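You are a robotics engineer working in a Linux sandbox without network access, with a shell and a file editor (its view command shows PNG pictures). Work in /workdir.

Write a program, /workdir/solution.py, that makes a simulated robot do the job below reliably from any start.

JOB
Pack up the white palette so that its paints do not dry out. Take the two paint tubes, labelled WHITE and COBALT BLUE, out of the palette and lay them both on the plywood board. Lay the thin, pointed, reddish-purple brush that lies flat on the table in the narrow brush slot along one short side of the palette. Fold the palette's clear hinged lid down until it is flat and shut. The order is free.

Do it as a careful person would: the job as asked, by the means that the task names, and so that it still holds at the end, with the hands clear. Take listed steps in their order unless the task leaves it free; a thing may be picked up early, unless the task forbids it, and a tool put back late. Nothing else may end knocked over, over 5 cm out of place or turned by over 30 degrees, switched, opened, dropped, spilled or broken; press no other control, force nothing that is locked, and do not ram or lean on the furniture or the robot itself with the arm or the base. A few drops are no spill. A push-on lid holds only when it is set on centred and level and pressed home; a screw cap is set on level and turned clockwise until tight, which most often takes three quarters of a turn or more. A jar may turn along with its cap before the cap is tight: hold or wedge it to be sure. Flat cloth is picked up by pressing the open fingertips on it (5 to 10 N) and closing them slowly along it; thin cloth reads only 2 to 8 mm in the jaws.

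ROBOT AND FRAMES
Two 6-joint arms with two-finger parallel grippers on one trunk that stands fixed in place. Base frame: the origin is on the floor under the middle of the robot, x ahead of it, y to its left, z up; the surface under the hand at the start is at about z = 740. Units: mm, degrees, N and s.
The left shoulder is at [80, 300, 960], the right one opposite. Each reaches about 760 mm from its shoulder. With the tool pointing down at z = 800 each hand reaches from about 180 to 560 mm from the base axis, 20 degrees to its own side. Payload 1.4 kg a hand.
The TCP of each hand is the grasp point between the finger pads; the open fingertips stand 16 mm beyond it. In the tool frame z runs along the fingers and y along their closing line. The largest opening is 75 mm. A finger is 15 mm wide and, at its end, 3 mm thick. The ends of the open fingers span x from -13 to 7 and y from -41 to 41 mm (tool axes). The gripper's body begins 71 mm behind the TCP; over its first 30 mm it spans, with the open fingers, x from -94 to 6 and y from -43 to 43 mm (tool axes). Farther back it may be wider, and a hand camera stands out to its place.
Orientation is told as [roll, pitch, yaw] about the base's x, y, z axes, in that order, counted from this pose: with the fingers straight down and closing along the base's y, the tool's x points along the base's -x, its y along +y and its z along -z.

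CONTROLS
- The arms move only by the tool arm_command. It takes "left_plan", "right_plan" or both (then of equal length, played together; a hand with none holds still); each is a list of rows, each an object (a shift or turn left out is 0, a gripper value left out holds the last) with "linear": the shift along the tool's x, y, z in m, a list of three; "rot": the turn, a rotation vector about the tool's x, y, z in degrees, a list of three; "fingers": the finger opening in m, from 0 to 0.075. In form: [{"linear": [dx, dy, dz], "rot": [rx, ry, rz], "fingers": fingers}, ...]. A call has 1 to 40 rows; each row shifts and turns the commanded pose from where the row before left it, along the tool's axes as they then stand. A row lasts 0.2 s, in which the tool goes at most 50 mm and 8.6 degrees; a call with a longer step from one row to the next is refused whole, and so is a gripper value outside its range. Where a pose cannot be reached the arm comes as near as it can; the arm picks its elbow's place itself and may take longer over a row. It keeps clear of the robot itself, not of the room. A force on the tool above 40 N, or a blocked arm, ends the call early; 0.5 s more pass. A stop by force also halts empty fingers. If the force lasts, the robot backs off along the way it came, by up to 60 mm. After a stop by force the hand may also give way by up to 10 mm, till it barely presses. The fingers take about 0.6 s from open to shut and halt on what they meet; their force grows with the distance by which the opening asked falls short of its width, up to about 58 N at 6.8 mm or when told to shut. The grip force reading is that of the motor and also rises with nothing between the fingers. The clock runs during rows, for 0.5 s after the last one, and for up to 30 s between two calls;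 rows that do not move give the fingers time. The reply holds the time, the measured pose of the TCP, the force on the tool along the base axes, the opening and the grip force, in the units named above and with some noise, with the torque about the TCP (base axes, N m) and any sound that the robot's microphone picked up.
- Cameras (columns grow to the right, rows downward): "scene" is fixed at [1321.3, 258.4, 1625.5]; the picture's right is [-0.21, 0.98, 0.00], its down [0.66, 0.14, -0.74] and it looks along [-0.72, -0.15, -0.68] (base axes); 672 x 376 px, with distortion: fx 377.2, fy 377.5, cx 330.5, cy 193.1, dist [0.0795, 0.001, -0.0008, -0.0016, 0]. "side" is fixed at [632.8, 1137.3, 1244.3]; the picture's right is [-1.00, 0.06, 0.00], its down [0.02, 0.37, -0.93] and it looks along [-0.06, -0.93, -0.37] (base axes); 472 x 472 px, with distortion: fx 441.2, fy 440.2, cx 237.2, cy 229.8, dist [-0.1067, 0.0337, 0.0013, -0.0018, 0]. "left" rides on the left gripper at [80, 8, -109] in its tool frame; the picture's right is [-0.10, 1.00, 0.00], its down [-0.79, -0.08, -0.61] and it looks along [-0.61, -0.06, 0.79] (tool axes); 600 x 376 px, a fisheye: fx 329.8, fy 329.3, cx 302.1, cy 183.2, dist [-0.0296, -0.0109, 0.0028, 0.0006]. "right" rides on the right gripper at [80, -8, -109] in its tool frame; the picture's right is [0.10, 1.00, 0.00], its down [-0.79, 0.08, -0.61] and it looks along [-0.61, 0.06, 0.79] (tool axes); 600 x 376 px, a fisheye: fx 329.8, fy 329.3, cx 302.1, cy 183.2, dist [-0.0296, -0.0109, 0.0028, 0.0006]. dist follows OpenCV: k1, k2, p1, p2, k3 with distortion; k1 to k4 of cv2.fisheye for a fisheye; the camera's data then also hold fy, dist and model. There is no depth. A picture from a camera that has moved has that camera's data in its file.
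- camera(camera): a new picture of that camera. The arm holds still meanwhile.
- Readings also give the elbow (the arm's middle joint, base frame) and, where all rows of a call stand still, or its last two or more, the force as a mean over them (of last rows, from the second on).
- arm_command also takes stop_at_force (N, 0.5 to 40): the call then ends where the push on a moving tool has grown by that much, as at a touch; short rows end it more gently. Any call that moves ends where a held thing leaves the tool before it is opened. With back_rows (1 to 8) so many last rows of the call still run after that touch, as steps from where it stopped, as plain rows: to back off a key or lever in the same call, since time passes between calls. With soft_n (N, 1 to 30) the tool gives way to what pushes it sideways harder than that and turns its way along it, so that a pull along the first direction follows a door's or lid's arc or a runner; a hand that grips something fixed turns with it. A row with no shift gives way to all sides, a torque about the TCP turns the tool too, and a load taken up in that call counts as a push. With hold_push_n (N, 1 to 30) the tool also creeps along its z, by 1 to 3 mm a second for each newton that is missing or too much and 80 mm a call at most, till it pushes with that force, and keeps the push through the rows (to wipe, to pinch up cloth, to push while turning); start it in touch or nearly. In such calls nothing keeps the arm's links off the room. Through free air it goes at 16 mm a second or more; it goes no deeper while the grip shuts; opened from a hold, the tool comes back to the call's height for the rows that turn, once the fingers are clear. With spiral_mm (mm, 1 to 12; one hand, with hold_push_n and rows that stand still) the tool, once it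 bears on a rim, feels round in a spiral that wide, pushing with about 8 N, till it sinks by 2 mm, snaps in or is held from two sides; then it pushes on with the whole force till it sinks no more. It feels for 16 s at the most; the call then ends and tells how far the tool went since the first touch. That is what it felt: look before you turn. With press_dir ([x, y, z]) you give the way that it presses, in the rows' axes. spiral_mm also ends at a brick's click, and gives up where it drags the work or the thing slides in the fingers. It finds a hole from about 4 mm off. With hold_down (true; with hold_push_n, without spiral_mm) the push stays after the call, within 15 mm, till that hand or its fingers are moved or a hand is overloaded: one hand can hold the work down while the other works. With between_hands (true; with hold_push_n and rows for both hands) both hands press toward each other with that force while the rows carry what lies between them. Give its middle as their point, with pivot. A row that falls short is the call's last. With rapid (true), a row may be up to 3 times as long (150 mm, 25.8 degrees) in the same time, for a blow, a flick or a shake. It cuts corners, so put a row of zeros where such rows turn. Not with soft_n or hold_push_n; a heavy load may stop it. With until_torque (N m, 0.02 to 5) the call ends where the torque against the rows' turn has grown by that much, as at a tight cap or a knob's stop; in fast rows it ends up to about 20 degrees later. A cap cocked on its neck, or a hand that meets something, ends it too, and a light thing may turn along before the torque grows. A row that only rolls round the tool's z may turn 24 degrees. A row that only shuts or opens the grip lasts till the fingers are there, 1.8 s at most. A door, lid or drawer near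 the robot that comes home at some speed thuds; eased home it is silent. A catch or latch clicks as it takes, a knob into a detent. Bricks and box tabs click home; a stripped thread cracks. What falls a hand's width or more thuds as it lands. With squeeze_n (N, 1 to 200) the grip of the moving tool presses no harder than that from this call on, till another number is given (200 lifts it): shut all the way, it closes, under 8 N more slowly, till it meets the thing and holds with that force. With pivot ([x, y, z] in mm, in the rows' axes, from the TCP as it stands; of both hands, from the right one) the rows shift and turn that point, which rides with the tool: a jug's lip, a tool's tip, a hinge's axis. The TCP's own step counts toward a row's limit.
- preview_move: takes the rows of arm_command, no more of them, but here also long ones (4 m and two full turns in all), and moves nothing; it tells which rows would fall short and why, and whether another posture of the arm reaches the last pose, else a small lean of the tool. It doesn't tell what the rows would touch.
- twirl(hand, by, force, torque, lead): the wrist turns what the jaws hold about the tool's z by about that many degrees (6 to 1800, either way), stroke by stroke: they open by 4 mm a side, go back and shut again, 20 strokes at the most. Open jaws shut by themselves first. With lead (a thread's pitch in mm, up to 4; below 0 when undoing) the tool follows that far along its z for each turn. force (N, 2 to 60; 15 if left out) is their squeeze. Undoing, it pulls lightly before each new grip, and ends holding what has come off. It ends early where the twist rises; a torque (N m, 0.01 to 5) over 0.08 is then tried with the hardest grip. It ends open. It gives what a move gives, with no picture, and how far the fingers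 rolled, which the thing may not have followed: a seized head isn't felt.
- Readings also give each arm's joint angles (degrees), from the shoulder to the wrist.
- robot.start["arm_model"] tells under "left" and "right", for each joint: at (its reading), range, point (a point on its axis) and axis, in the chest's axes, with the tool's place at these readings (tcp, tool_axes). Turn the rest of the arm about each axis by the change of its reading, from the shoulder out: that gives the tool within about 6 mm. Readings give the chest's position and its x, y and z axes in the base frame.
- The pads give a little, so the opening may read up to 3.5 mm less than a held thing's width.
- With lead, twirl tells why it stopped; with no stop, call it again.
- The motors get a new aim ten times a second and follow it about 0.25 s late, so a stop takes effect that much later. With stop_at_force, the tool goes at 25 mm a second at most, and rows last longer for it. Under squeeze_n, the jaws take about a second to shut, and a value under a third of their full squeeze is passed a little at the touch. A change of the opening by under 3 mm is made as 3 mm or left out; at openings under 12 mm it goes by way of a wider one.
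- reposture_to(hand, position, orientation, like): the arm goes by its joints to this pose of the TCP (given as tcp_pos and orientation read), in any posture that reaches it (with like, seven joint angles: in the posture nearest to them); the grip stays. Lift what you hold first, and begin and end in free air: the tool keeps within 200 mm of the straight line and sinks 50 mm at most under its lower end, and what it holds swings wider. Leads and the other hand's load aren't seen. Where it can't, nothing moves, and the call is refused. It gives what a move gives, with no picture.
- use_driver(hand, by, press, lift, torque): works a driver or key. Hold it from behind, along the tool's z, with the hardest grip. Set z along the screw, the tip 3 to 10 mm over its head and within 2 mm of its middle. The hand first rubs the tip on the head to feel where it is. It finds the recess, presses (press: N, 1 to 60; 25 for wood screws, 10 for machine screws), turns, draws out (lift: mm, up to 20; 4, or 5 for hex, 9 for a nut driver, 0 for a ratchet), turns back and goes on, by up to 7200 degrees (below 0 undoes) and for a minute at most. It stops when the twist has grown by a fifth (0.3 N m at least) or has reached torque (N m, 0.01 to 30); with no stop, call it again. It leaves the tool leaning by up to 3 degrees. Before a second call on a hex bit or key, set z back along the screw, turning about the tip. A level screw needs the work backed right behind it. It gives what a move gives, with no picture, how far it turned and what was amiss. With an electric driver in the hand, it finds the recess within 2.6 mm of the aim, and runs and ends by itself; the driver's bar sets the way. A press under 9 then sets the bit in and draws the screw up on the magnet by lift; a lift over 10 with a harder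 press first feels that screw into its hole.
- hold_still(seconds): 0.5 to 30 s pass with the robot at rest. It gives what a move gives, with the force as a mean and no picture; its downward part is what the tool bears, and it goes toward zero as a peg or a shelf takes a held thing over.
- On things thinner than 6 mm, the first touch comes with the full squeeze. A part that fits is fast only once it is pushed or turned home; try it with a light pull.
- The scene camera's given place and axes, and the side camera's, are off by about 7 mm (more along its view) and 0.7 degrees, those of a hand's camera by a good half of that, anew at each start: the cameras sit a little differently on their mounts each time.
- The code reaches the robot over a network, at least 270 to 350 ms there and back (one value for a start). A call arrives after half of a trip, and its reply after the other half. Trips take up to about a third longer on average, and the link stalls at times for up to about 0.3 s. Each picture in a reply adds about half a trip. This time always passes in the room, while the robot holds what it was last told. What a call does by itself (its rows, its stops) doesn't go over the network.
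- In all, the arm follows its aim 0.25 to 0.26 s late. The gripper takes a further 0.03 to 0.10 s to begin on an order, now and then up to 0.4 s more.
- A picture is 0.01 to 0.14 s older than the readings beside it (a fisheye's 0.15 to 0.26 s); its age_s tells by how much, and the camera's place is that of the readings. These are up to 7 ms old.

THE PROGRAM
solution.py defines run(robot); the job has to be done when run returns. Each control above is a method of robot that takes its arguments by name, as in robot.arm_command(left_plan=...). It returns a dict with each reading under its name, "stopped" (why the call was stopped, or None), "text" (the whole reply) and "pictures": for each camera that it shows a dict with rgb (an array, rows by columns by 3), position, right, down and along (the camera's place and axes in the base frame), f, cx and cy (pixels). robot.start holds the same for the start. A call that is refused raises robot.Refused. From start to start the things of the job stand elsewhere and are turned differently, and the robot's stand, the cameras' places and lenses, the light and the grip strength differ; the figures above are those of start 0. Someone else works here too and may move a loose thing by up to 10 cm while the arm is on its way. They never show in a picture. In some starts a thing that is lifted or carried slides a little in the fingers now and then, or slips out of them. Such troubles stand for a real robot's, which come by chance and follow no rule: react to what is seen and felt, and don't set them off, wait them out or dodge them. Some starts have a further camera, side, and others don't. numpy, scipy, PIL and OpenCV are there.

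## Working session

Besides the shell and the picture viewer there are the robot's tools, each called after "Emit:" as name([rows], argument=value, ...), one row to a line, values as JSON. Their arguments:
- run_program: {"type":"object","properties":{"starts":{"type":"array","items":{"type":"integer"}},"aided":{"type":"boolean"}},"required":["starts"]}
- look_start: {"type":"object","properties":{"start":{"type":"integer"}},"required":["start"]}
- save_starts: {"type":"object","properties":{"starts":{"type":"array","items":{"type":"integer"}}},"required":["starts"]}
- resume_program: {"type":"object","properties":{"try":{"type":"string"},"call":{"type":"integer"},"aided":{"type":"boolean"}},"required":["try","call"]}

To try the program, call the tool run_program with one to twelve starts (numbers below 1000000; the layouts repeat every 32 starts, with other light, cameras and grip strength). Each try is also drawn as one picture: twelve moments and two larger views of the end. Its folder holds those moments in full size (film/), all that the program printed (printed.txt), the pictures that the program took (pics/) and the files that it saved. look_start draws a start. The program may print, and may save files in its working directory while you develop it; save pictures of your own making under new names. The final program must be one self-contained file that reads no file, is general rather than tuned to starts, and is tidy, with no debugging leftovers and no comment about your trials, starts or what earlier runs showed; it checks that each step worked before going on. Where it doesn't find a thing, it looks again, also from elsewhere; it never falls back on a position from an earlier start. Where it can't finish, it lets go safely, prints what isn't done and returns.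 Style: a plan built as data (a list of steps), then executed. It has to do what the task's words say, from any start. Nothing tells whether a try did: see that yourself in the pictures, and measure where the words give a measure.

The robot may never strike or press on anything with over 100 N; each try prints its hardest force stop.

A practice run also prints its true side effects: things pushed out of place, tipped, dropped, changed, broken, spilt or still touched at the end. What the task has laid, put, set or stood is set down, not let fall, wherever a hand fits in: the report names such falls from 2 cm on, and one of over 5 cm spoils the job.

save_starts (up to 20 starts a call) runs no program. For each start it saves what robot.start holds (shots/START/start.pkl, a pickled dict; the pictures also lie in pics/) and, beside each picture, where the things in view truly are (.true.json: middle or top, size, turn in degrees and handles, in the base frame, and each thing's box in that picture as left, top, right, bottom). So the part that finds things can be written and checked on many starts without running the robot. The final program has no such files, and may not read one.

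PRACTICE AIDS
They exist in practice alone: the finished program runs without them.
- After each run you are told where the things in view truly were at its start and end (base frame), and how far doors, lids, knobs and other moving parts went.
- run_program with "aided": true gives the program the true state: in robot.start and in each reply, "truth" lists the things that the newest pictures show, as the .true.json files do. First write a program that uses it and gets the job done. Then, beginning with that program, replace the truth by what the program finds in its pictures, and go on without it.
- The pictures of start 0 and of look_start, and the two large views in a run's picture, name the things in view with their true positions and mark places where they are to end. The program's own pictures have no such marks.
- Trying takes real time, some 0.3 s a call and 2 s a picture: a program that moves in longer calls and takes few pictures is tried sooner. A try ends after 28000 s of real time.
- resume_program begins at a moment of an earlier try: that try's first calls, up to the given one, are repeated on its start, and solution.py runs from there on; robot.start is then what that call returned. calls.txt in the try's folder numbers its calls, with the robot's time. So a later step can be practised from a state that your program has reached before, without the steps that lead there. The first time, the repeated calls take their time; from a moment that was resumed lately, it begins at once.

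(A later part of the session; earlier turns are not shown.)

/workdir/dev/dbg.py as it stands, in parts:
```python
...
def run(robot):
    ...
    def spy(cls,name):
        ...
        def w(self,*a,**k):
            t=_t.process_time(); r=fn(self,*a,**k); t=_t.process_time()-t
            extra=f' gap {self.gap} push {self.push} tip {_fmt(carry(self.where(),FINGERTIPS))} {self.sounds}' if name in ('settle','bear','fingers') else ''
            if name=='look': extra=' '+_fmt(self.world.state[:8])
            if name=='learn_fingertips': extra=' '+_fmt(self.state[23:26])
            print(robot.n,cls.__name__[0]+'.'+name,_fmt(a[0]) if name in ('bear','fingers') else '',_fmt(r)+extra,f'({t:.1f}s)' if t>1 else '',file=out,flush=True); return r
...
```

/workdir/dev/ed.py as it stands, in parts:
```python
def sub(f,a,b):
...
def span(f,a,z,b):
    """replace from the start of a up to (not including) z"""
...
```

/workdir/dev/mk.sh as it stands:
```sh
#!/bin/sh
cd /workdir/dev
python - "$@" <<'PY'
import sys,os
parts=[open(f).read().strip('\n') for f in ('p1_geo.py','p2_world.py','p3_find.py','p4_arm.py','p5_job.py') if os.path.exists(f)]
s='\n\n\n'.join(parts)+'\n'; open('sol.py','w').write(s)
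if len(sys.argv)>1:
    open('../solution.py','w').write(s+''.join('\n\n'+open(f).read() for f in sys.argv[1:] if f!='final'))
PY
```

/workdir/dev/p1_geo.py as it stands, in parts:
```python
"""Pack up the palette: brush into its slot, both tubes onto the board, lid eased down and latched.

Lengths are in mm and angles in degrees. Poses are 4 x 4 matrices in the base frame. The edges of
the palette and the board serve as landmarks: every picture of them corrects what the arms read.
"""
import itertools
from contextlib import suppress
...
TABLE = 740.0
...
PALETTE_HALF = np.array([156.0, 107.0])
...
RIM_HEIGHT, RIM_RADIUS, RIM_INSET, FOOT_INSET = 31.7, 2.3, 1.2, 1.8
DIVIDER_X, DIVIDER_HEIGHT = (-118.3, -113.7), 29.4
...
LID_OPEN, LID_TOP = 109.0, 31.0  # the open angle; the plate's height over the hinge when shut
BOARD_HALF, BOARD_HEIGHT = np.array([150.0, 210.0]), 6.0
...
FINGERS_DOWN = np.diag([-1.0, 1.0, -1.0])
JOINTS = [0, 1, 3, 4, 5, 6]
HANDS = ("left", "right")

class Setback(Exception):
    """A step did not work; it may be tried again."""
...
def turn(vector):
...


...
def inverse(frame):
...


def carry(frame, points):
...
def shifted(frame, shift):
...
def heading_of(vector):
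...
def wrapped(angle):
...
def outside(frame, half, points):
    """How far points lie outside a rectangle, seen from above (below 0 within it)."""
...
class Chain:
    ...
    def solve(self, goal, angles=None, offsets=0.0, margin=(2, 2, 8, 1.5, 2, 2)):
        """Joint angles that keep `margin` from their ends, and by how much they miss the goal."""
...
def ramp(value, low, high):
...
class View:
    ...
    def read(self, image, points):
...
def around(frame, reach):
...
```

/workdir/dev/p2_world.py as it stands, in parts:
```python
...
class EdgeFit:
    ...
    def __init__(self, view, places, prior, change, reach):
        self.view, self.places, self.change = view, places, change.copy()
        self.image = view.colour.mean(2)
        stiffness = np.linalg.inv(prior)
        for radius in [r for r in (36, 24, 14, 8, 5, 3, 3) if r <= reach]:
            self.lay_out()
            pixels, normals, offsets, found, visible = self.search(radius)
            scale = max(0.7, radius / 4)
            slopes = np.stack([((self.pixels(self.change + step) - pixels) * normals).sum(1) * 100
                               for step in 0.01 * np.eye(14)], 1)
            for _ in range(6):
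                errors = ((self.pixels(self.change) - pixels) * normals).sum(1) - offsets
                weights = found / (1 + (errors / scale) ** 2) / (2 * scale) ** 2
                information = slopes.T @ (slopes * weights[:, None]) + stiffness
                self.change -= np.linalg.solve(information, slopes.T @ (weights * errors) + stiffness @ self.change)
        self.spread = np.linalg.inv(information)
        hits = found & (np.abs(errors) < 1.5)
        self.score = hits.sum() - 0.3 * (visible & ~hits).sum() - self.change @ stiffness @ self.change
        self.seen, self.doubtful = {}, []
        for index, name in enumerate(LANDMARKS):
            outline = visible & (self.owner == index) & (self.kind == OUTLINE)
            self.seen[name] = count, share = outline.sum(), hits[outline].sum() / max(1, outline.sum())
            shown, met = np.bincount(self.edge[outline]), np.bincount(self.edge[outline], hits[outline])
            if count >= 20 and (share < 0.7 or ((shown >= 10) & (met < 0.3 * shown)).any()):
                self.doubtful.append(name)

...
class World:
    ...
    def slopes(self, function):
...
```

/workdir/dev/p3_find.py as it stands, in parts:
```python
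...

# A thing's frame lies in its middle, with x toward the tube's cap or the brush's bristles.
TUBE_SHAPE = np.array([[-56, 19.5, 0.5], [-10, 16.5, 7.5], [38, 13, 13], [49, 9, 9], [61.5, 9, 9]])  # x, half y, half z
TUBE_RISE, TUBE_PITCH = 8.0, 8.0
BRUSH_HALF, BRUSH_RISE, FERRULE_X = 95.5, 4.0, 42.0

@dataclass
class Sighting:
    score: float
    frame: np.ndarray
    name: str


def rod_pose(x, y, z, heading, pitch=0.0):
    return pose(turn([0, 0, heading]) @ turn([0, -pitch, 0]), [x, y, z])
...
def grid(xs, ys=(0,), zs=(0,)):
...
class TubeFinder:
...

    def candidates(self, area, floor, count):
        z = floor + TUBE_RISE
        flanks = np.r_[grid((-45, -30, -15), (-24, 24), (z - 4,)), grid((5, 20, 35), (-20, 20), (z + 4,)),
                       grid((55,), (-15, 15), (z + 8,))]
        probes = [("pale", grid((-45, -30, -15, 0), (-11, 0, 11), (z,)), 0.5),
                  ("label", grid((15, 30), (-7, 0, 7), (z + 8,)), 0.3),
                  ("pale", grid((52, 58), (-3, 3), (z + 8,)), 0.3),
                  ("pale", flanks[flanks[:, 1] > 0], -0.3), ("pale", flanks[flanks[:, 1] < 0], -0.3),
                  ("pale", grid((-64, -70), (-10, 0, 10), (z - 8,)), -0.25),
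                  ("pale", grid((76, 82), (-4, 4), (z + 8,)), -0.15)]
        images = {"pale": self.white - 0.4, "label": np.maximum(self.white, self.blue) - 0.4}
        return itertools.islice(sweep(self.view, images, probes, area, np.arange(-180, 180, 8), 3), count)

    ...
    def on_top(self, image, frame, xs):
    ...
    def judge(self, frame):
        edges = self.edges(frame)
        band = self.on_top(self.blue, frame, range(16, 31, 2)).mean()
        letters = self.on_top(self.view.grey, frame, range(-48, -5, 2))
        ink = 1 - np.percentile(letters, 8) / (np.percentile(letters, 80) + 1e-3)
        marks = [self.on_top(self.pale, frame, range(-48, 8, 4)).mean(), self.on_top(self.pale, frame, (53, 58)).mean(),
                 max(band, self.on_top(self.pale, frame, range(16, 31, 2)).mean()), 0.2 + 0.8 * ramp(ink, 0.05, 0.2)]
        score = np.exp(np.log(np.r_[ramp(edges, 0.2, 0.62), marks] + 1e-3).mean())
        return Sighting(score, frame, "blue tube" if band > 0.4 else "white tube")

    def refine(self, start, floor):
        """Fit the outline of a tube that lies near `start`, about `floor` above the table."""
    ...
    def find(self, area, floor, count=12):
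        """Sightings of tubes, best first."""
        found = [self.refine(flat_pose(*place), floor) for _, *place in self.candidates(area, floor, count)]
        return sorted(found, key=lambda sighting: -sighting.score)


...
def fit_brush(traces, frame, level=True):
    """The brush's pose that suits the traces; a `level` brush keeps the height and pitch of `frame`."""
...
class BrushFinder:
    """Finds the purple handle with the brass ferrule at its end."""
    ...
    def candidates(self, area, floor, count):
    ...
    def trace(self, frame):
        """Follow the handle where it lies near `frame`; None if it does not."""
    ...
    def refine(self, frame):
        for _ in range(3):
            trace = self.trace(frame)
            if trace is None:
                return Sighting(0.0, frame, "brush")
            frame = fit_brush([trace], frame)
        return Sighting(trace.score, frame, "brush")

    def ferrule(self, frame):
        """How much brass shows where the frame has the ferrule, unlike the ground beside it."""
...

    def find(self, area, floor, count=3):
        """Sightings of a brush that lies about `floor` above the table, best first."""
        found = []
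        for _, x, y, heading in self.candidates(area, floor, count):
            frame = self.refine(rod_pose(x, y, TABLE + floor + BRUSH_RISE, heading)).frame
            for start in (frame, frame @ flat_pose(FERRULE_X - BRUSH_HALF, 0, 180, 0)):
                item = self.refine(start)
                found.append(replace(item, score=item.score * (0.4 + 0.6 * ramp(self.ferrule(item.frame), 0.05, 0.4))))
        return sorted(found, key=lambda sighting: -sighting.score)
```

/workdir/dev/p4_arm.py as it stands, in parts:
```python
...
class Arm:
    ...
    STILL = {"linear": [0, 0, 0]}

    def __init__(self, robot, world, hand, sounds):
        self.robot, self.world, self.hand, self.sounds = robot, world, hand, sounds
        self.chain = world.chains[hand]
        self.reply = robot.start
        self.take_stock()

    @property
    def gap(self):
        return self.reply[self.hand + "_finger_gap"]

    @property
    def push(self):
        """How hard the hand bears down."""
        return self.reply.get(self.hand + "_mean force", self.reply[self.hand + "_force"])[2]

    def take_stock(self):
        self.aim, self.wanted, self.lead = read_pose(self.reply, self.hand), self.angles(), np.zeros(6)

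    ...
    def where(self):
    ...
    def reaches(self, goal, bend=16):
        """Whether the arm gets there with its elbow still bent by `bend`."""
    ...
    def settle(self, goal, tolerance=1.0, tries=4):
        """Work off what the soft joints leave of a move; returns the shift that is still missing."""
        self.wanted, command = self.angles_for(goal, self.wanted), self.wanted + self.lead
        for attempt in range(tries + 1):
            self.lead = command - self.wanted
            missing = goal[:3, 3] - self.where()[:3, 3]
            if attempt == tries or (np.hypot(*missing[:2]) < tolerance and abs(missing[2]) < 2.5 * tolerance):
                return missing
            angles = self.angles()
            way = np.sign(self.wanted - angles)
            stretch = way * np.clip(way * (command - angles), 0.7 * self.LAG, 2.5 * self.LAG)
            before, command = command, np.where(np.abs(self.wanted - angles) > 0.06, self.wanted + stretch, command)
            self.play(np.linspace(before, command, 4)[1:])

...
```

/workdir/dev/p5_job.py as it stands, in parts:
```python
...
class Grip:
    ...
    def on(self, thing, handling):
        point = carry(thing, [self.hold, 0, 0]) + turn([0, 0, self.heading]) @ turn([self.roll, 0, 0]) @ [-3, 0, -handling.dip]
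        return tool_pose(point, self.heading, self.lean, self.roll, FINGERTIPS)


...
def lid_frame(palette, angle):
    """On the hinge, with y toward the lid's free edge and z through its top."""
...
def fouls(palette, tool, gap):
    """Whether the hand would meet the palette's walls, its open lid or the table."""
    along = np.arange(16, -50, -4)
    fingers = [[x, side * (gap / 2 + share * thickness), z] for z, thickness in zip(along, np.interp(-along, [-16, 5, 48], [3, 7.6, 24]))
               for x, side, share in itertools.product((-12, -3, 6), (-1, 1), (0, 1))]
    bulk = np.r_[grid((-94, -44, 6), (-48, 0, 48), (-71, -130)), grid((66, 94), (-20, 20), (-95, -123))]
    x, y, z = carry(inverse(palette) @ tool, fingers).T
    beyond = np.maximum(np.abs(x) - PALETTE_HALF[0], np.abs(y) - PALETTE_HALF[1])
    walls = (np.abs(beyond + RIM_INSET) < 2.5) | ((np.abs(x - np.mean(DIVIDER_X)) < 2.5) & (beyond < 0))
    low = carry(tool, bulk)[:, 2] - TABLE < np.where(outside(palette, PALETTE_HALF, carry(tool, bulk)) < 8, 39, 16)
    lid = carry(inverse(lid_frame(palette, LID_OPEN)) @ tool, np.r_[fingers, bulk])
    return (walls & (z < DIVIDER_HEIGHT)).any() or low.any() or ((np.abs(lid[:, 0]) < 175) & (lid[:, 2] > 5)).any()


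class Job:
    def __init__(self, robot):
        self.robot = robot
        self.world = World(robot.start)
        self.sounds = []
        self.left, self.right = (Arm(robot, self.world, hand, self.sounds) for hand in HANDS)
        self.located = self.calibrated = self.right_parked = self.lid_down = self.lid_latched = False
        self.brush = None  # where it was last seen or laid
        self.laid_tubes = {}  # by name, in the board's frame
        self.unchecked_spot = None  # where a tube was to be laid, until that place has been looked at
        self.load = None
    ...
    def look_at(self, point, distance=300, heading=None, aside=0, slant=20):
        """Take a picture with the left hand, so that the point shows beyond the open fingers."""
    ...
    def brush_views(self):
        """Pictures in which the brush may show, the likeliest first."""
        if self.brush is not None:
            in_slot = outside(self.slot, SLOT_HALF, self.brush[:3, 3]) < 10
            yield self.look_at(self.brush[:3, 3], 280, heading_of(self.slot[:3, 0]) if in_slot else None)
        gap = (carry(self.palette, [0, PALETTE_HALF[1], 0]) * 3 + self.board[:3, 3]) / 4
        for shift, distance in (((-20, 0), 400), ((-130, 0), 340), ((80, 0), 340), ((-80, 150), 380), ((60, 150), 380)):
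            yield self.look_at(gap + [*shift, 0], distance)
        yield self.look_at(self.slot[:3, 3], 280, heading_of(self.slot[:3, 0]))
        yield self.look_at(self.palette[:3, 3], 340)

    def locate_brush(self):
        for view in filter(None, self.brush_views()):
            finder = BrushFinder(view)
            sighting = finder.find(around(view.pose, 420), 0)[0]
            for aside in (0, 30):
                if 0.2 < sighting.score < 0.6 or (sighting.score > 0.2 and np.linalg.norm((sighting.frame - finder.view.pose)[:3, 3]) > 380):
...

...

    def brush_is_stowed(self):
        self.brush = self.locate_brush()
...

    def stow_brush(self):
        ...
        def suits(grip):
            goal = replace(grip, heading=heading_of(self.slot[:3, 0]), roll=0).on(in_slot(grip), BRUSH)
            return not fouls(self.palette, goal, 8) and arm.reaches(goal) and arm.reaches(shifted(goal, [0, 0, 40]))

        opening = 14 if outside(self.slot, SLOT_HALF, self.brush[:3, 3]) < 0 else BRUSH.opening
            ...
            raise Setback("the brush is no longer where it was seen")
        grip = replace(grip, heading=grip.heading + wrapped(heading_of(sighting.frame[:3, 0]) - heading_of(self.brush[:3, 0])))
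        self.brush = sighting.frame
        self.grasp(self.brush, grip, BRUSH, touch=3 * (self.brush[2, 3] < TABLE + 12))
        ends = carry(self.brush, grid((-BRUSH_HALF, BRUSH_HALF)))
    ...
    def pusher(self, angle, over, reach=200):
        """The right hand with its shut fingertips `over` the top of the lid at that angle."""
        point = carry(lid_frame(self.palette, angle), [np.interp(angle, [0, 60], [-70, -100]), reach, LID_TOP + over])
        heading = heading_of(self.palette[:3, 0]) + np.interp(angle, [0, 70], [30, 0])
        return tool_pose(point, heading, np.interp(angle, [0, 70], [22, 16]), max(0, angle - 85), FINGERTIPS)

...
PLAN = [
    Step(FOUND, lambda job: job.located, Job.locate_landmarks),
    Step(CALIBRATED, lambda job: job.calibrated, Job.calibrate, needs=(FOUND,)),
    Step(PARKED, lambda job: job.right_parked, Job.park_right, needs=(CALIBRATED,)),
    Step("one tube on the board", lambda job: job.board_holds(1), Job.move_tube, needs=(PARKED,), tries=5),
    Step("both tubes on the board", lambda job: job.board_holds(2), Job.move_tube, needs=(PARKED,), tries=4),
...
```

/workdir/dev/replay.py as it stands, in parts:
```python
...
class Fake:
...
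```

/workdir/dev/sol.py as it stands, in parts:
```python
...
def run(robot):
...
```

```bash
cd /workdir/dev && mkdir -p bak2 && cp p?_*.py bak2/ && python - <<'E'
from ed import *
f='p1_geo.py'
sub(f,'"""Pack up the palette: brush into its slot, both tubes onto the board, lid eased down and latched.','"""Pack up the palette: both tubes onto the board, brush into its slot, lid eased down and latched.')
sub(f,'''the palette and the board serve as landmarks: every picture of them corrects what the arms read.
''','''the palette and the board serve as landmarks: every picture of them corrects what the arms read.
The job itself is the list PLAN near the end of this file.
''')
sub(f,'JOINTS = [0, 1, 3, 4, 5, 6]\n','JOINTS = [0, 1, 3, 4, 5, 6]  # the readings that belong to moving joints\n')

f='p2_world.py'
sub(f,'''                self.change -= np.linalg.solve(information, slopes.T @ (weights * errors) + stiffness @ self.change)
''','''                gradient = slopes.T @ (weights * errors) + stiffness @ self.change
                self.change -= np.linalg.solve(information, gradient)
''')

f='p3_find.py'
sub(f,'''# A thing's frame lies in its middle, with x toward the tube's cap or the brush's bristles.
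TUBE_SHAPE = np.array([[-56, 19.5, 0.5], [-10, 16.5, 7.5], [38, 13, 13], [49, 9, 9], [61.5, 9, 9]])  # x, half y, half z
''','''# A thing's frame lies in its middle, with x toward the tube's cap or the brush's bristles.
# Each row of the tube's shape is an x with the half width and the half thickness there.
TUBE_SHAPE = np.array([[-56, 19.5, 0.5], [-10, 16.5, 7.5], [38, 13, 13], [49, 9, 9], [61.5, 9, 9]])
''')
sub(f,'''class Sighting:
    score: float
    frame: np.ndarray
    name: str
''','''class Sighting:
    """A thing as found in one picture; the score runs from 0 to 1, and only a brush has a trace."""
    score: float
    frame: np.ndarray
    name: str
    trace: object = None
''')
span(f,'''        marks = [self.on_top(self.pale, frame, range(-48''','''        score = np.exp''','''        body, shoulder, cap = (self.on_top(self.pale, frame, xs).mean()
                               for xs in (range(-48, 8, 4), range(16, 31, 2), (53, 58)))
        marks = [body, cap, max(band, shoulder), 0.2 + 0.8 * ramp(ink, 0.05, 0.2)]
''')
sub(f,'return Sighting(trace.score, frame, "brush")','return Sighting(trace.score, frame, "brush", trace)')
sub(f,'''                found.append(replace(item, score=item.score * (0.4 + 0.6 * ramp(self.ferrule(item.frame), 0.05, 0.4))))
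''','''                item.score *= 0.4 + 0.6 * ramp(self.ferrule(item.frame), 0.05, 0.4)
                found.append(item)
''')

f='p4_arm.py'
span(f,'''    @property
    def push(self):''','''    def take_stock''','')
sub(f,'''            before, command = command, np.where(np.abs(self.wanted - angles) > 0.06, self.wanted + stretch, command)
''','''            amiss = np.abs(self.wanted - angles) > 0.06
            before, command = command, np.where(amiss, self.wanted + stretch, command)
''')

f='p5_job.py'
sub(f,'''        point = carry(thing, [self.hold, 0, 0]) + turn([0, 0, self.heading]) @ turn([self.roll, 0, 0]) @ [-3, 0, -handling.dip]
''','''        offset = turn([0, 0, self.heading]) @ turn([self.roll, 0, 0]) @ [-3, 0, -handling.dip]
        point = carry(thing, [self.hold, 0, 0]) + offset
''')
span(f,'''    along = np.arange(16, -50, -4)''','''

class Job''','''    along = np.arange(16, -50, -4)
    thicknesses = np.interp(-along, [-16, 5, 48], [3, 7.6, 24])
    fingers = [[x, side * (gap / 2 + share * thickness), z] for z, thickness in zip(along, thicknesses)
               for x, side, share in itertools.product((-12, -3, 6), (-1, 1), (0, 1))]
    bulk = np.r_[grid((-94, -44, 6), (-48, 0, 48), (-71, -130)), grid((66, 94), (-20, 20), (-95, -123))]
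    fingers, bulk = carry(tool, fingers), carry(tool, bulk)
    x, _, z = carry(inverse(palette), fingers).T
    beyond = outside(palette, PALETTE_HALF, fingers)
    walls = (np.abs(beyond + RIM_INSET) < 2.5) | ((np.abs(x - np.mean(DIVIDER_X)) < 2.5) & (beyond < 0))
    too_low = bulk[:, 2] - TABLE < np.where(outside(palette, PALETTE_HALF, bulk) < 8, 39, 16)
    lid = carry(inverse(lid_frame(palette, LID_OPEN)), np.r_[fingers, bulk])
    at_lid = (np.abs(lid[:, 0]) < 175) & (lid[:, 2] > 5)
    return (walls & (z < DIVIDER_HEIGHT)).any() or too_low.any() or at_lid.any()
''')
sub(f,'''        for shift, distance in (((-20, 0), 400), ((-130, 0), 340), ((80, 0), 340), ((-80, 150), 380), ((60, 150), 380)):
            yield self.look_at(gap + [*shift, 0], distance)
''','''        for x, y, distance in ((-20, 0, 400), (-130, 0, 340), (80, 0, 340), (-80, 150, 380), (60, 150, 380)):
            yield self.look_at(gap + [x, y, 0], distance)
''')
span(f,'''            finder = BrushFinder(view)
            sighting = finder.find(around(view.pose, 420), 0)[0]''','''    def brush_is_stowed''','''            sighting = BrushFinder(view).find(around(view.pose, 420))
            for aside in (0, 30):
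                far = np.linalg.norm((sighting.frame - view.pose)[:3, 3]) > 380
                if sighting.score > 0.2 and (sighting.score < 0.6 or far):
                    view = self.look_at(carry(sighting.frame, [-27, 0, 0]), 320, aside=aside) or view
                    sighting = BrushFinder(view).find(around(sighting.frame, 130))
            if sighting.score >= 0.6:
                return self.brush_in_space(sighting.trace, sighting.frame)
        raise Setback("the brush is not to be seen")

    def brush_in_space(self, trace, frame):
        """Give a sighting its height: that of the table or the board, or else by a second picture."""
        points = carry(frame, grid((-55, 0, 55)))
        if outside(self.palette, PALETTE_HALF, points).min() > 0:
            on_board = np.mean(outside(self.board, BOARD_HALF, points) < 0)
            return fit_brush([trace], shifted(frame, [0, 0, BOARD_HEIGHT * on_board]))
        for aside in (30, -30, 55):
            view = self.look_at(frame[:3, 3], 260, heading_of(frame[:3, 3] - trace.eye), aside)
            if view is not None:
                other = BrushFinder(view).find(around(frame, 60))
                if other.score > 0.35:
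                    return fit_brush([trace, replace(other.trace, whole=other.score > 0.6)], frame, level=False)
        raise Setback("the brush shows from one side only")

''')
sub(f,'''            return not fouls(self.palette, goal, 8) and arm.reaches(goal) and arm.reaches(shifted(goal, [0, 0, 40]))
''','''            above = shifted(goal, [0, 0, 40])
            return not fouls(self.palette, goal, 8) and arm.reaches(goal) and arm.reaches(above)
''')
sub(f,'''        grip = replace(grip, heading=grip.heading + wrapped(heading_of(sighting.frame[:3, 0]) - heading_of(self.brush[:3, 0])))
        self.brush = sighting.frame
''','''        skew = wrapped(heading_of(sighting.frame[:3, 0]) - heading_of(self.brush[:3, 0]))
        self.brush, grip = sighting.frame, replace(grip, heading=grip.heading + skew)
''')
sub(f,'''        point = carry(lid_frame(self.palette, angle), [np.interp(angle, [0, 60], [-70, -100]), reach, LID_TOP + over])
''','''        along = np.interp(angle, [0, 60], [-70, -100])
        point = carry(lid_frame(self.palette, angle), [along, reach, LID_TOP + over])
''')
f='p3_find.py'
sub(f,'''    def candidates(self, area, floor, count):
        z, handle = (floor + BRUSH_RISE,), np''','''    def candidates(self, area, count=3):
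        z, handle = (BRUSH_RISE,), np''')
span(f,'''    def find(self, area, floor, count=3):''','''            for start in (frame''','''    def find(self, area):
        """The best sighting of a brush, taken to lie on the table."""
        found = []
        for _, x, y, heading in self.candidates(area):
            frame = self.refine(rod_pose(x, y, TABLE + BRUSH_RISE, heading)).frame
''')
s=open(f).read(); i=s.rindex('        return sorted(found'); open(f,'w').write(s[:i]+'        return max(found, key=lambda sighting: sighting.score)\n')
sub('dbg.py',' push {self.push}','')
E
./mk.sh && python -c "import sol" && awk 'length>115{print FILENAME": "FNR": "length}' p?_*.py; cat replay.py; grep -n "BrushFinder(" p5_job.py
```

```text
"""runs sol.py against a log; overlays for given calls: RUN:call,call [zoom]"""
from rp import *; import sys
class End(BaseException): pass
class Fake:
    class Refused(Exception): pass
    def __init__(s,d,last=1e9): s.L=readlog(d); s.start=s.prev=s.L[0][2]; s.i=0; s.last=last
    def camera(s,camera):
        s.i+=1
        while s.i<len(s.L) and s.L[s.i][0]!='camera': s.prev=s.L[s.i][2]; s.i+=1
        if s.i>=len(s.L) or s.i>s.last: raise End
        assert s.L[s.i][1]['camera']==camera
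        return s.L[s.i][2]
    def arm_command(s,**k):
        if s.i+1>=len(s.L) or s.i>=s.last: raise End
        if s.L[s.i+1][0]!='camera': s.i+=1; s.prev=s.L[s.i][2]
        return s.prev
def replay(d,hook,last=1e9):
    F=Fake(d,last); look=Arm.look
    def spy(self):
        v=look(self); v.raw=F.L[F.i][2]['pictures'][self.hand]['rgb']; hook(F.i,v,self.world,F.L[F.i][2]); return v
    Arm.look=spy
    try: run(F)
    except End: pass
    finally: Arm.look=look
if __name__=='__main__':
    ims=[]; k=float(sys.argv[-1]) if ':' not in sys.argv[-1] else 1.5
    for arg in [a for a in sys.argv[1:] if ':' in a]:
        d,idx=arg.split(':'); idx=[int(i) for i in idx.split(',')]
        def hook(i,v,W,o):
            if i in idx: print(d,i,[(int(a),round(float(b),2)) for a,b in v.seen.values()],W.state[:7].round(1).tolist()); ims.append(overlay(v,W,k))
        replay('../runs/'+d,hook,max(idx))
    save('sc.png',sheet(ims,2))
274:            sighting = BrushFinder(view).find(around(view.pose, 420))
279:                    sighting = BrushFinder(view).find(around(sighting.frame, 130))
293:                other = BrushFinder(view).find(around(frame, 60))
319:        sighting = BrushFinder(arm.look()).refine(self.brush)
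336:        slide = BrushFinder(view).slide(view.pose @ inverse(self.world.mount(arm.hand)) @ held)
```

```bash
cd /workdir/dev && ./mk.sh && cat > t23.py <<'E'
"""replay: do the commands of the present code match the logged ones?"""
from replay import *
import sys
class Cmp(Fake):
    worst=0; odd=0
    def arm_command(s,**k):
        r=Fake.arm_command(s,**k); old=s.L[s.i][1]
        for h in ('left_plan','right_plan'):
            if h in k:
                if h not in old: s.odd+=1; continue
                a=np.sum([x.get('linear',[0,0,0]) for x in k[h]],0); b=np.sum([x.get('linear',[0,0,0]) for x in old[h]],0)
                s.worst=max(s.worst,np.abs(a-b).max()*1000)
        return r
for d in sys.argv[1:]:
    F=Cmp('../runs/'+d)
    try: run(F)
    except End: print('ended early')
    print(d,F.i,len(F.L)-1,'worst',round(F.worst,2),'odd',F.odd)
E
for r in 013_start306 013_start311 013_start312 013_start319; do python t23.py $r & done; wait
```

```text
one tube on the board: the left arm stopped: stopped in row 16 (left hand): the held thing left the tool; the commanded pose is now the measured one
Done.
013_start311 142 142 worst 0.0 odd 0
brush in its slot: the thing is not in the fingers
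Done.
013_start312 132 132 worst 0.0 odd 0
Done.
013_start319 113 113 worst 0.0 odd 0
Done.
013_start306 129 129 worst 0.0 odd 0
```

```bash
cd /workdir/dev && ./mk.sh final && cmp sol.py ../solution.py && grep -n -i -E "truth|pickle|open\(|print\(" ../solution.py; wc -l ../solution.py
```

```text
1514:            print(f"{step.goal}: {trouble}")
1526:    print("Not done: " + "; ".join(missing) if missing else "Done.")
1526 ../solution.py
```

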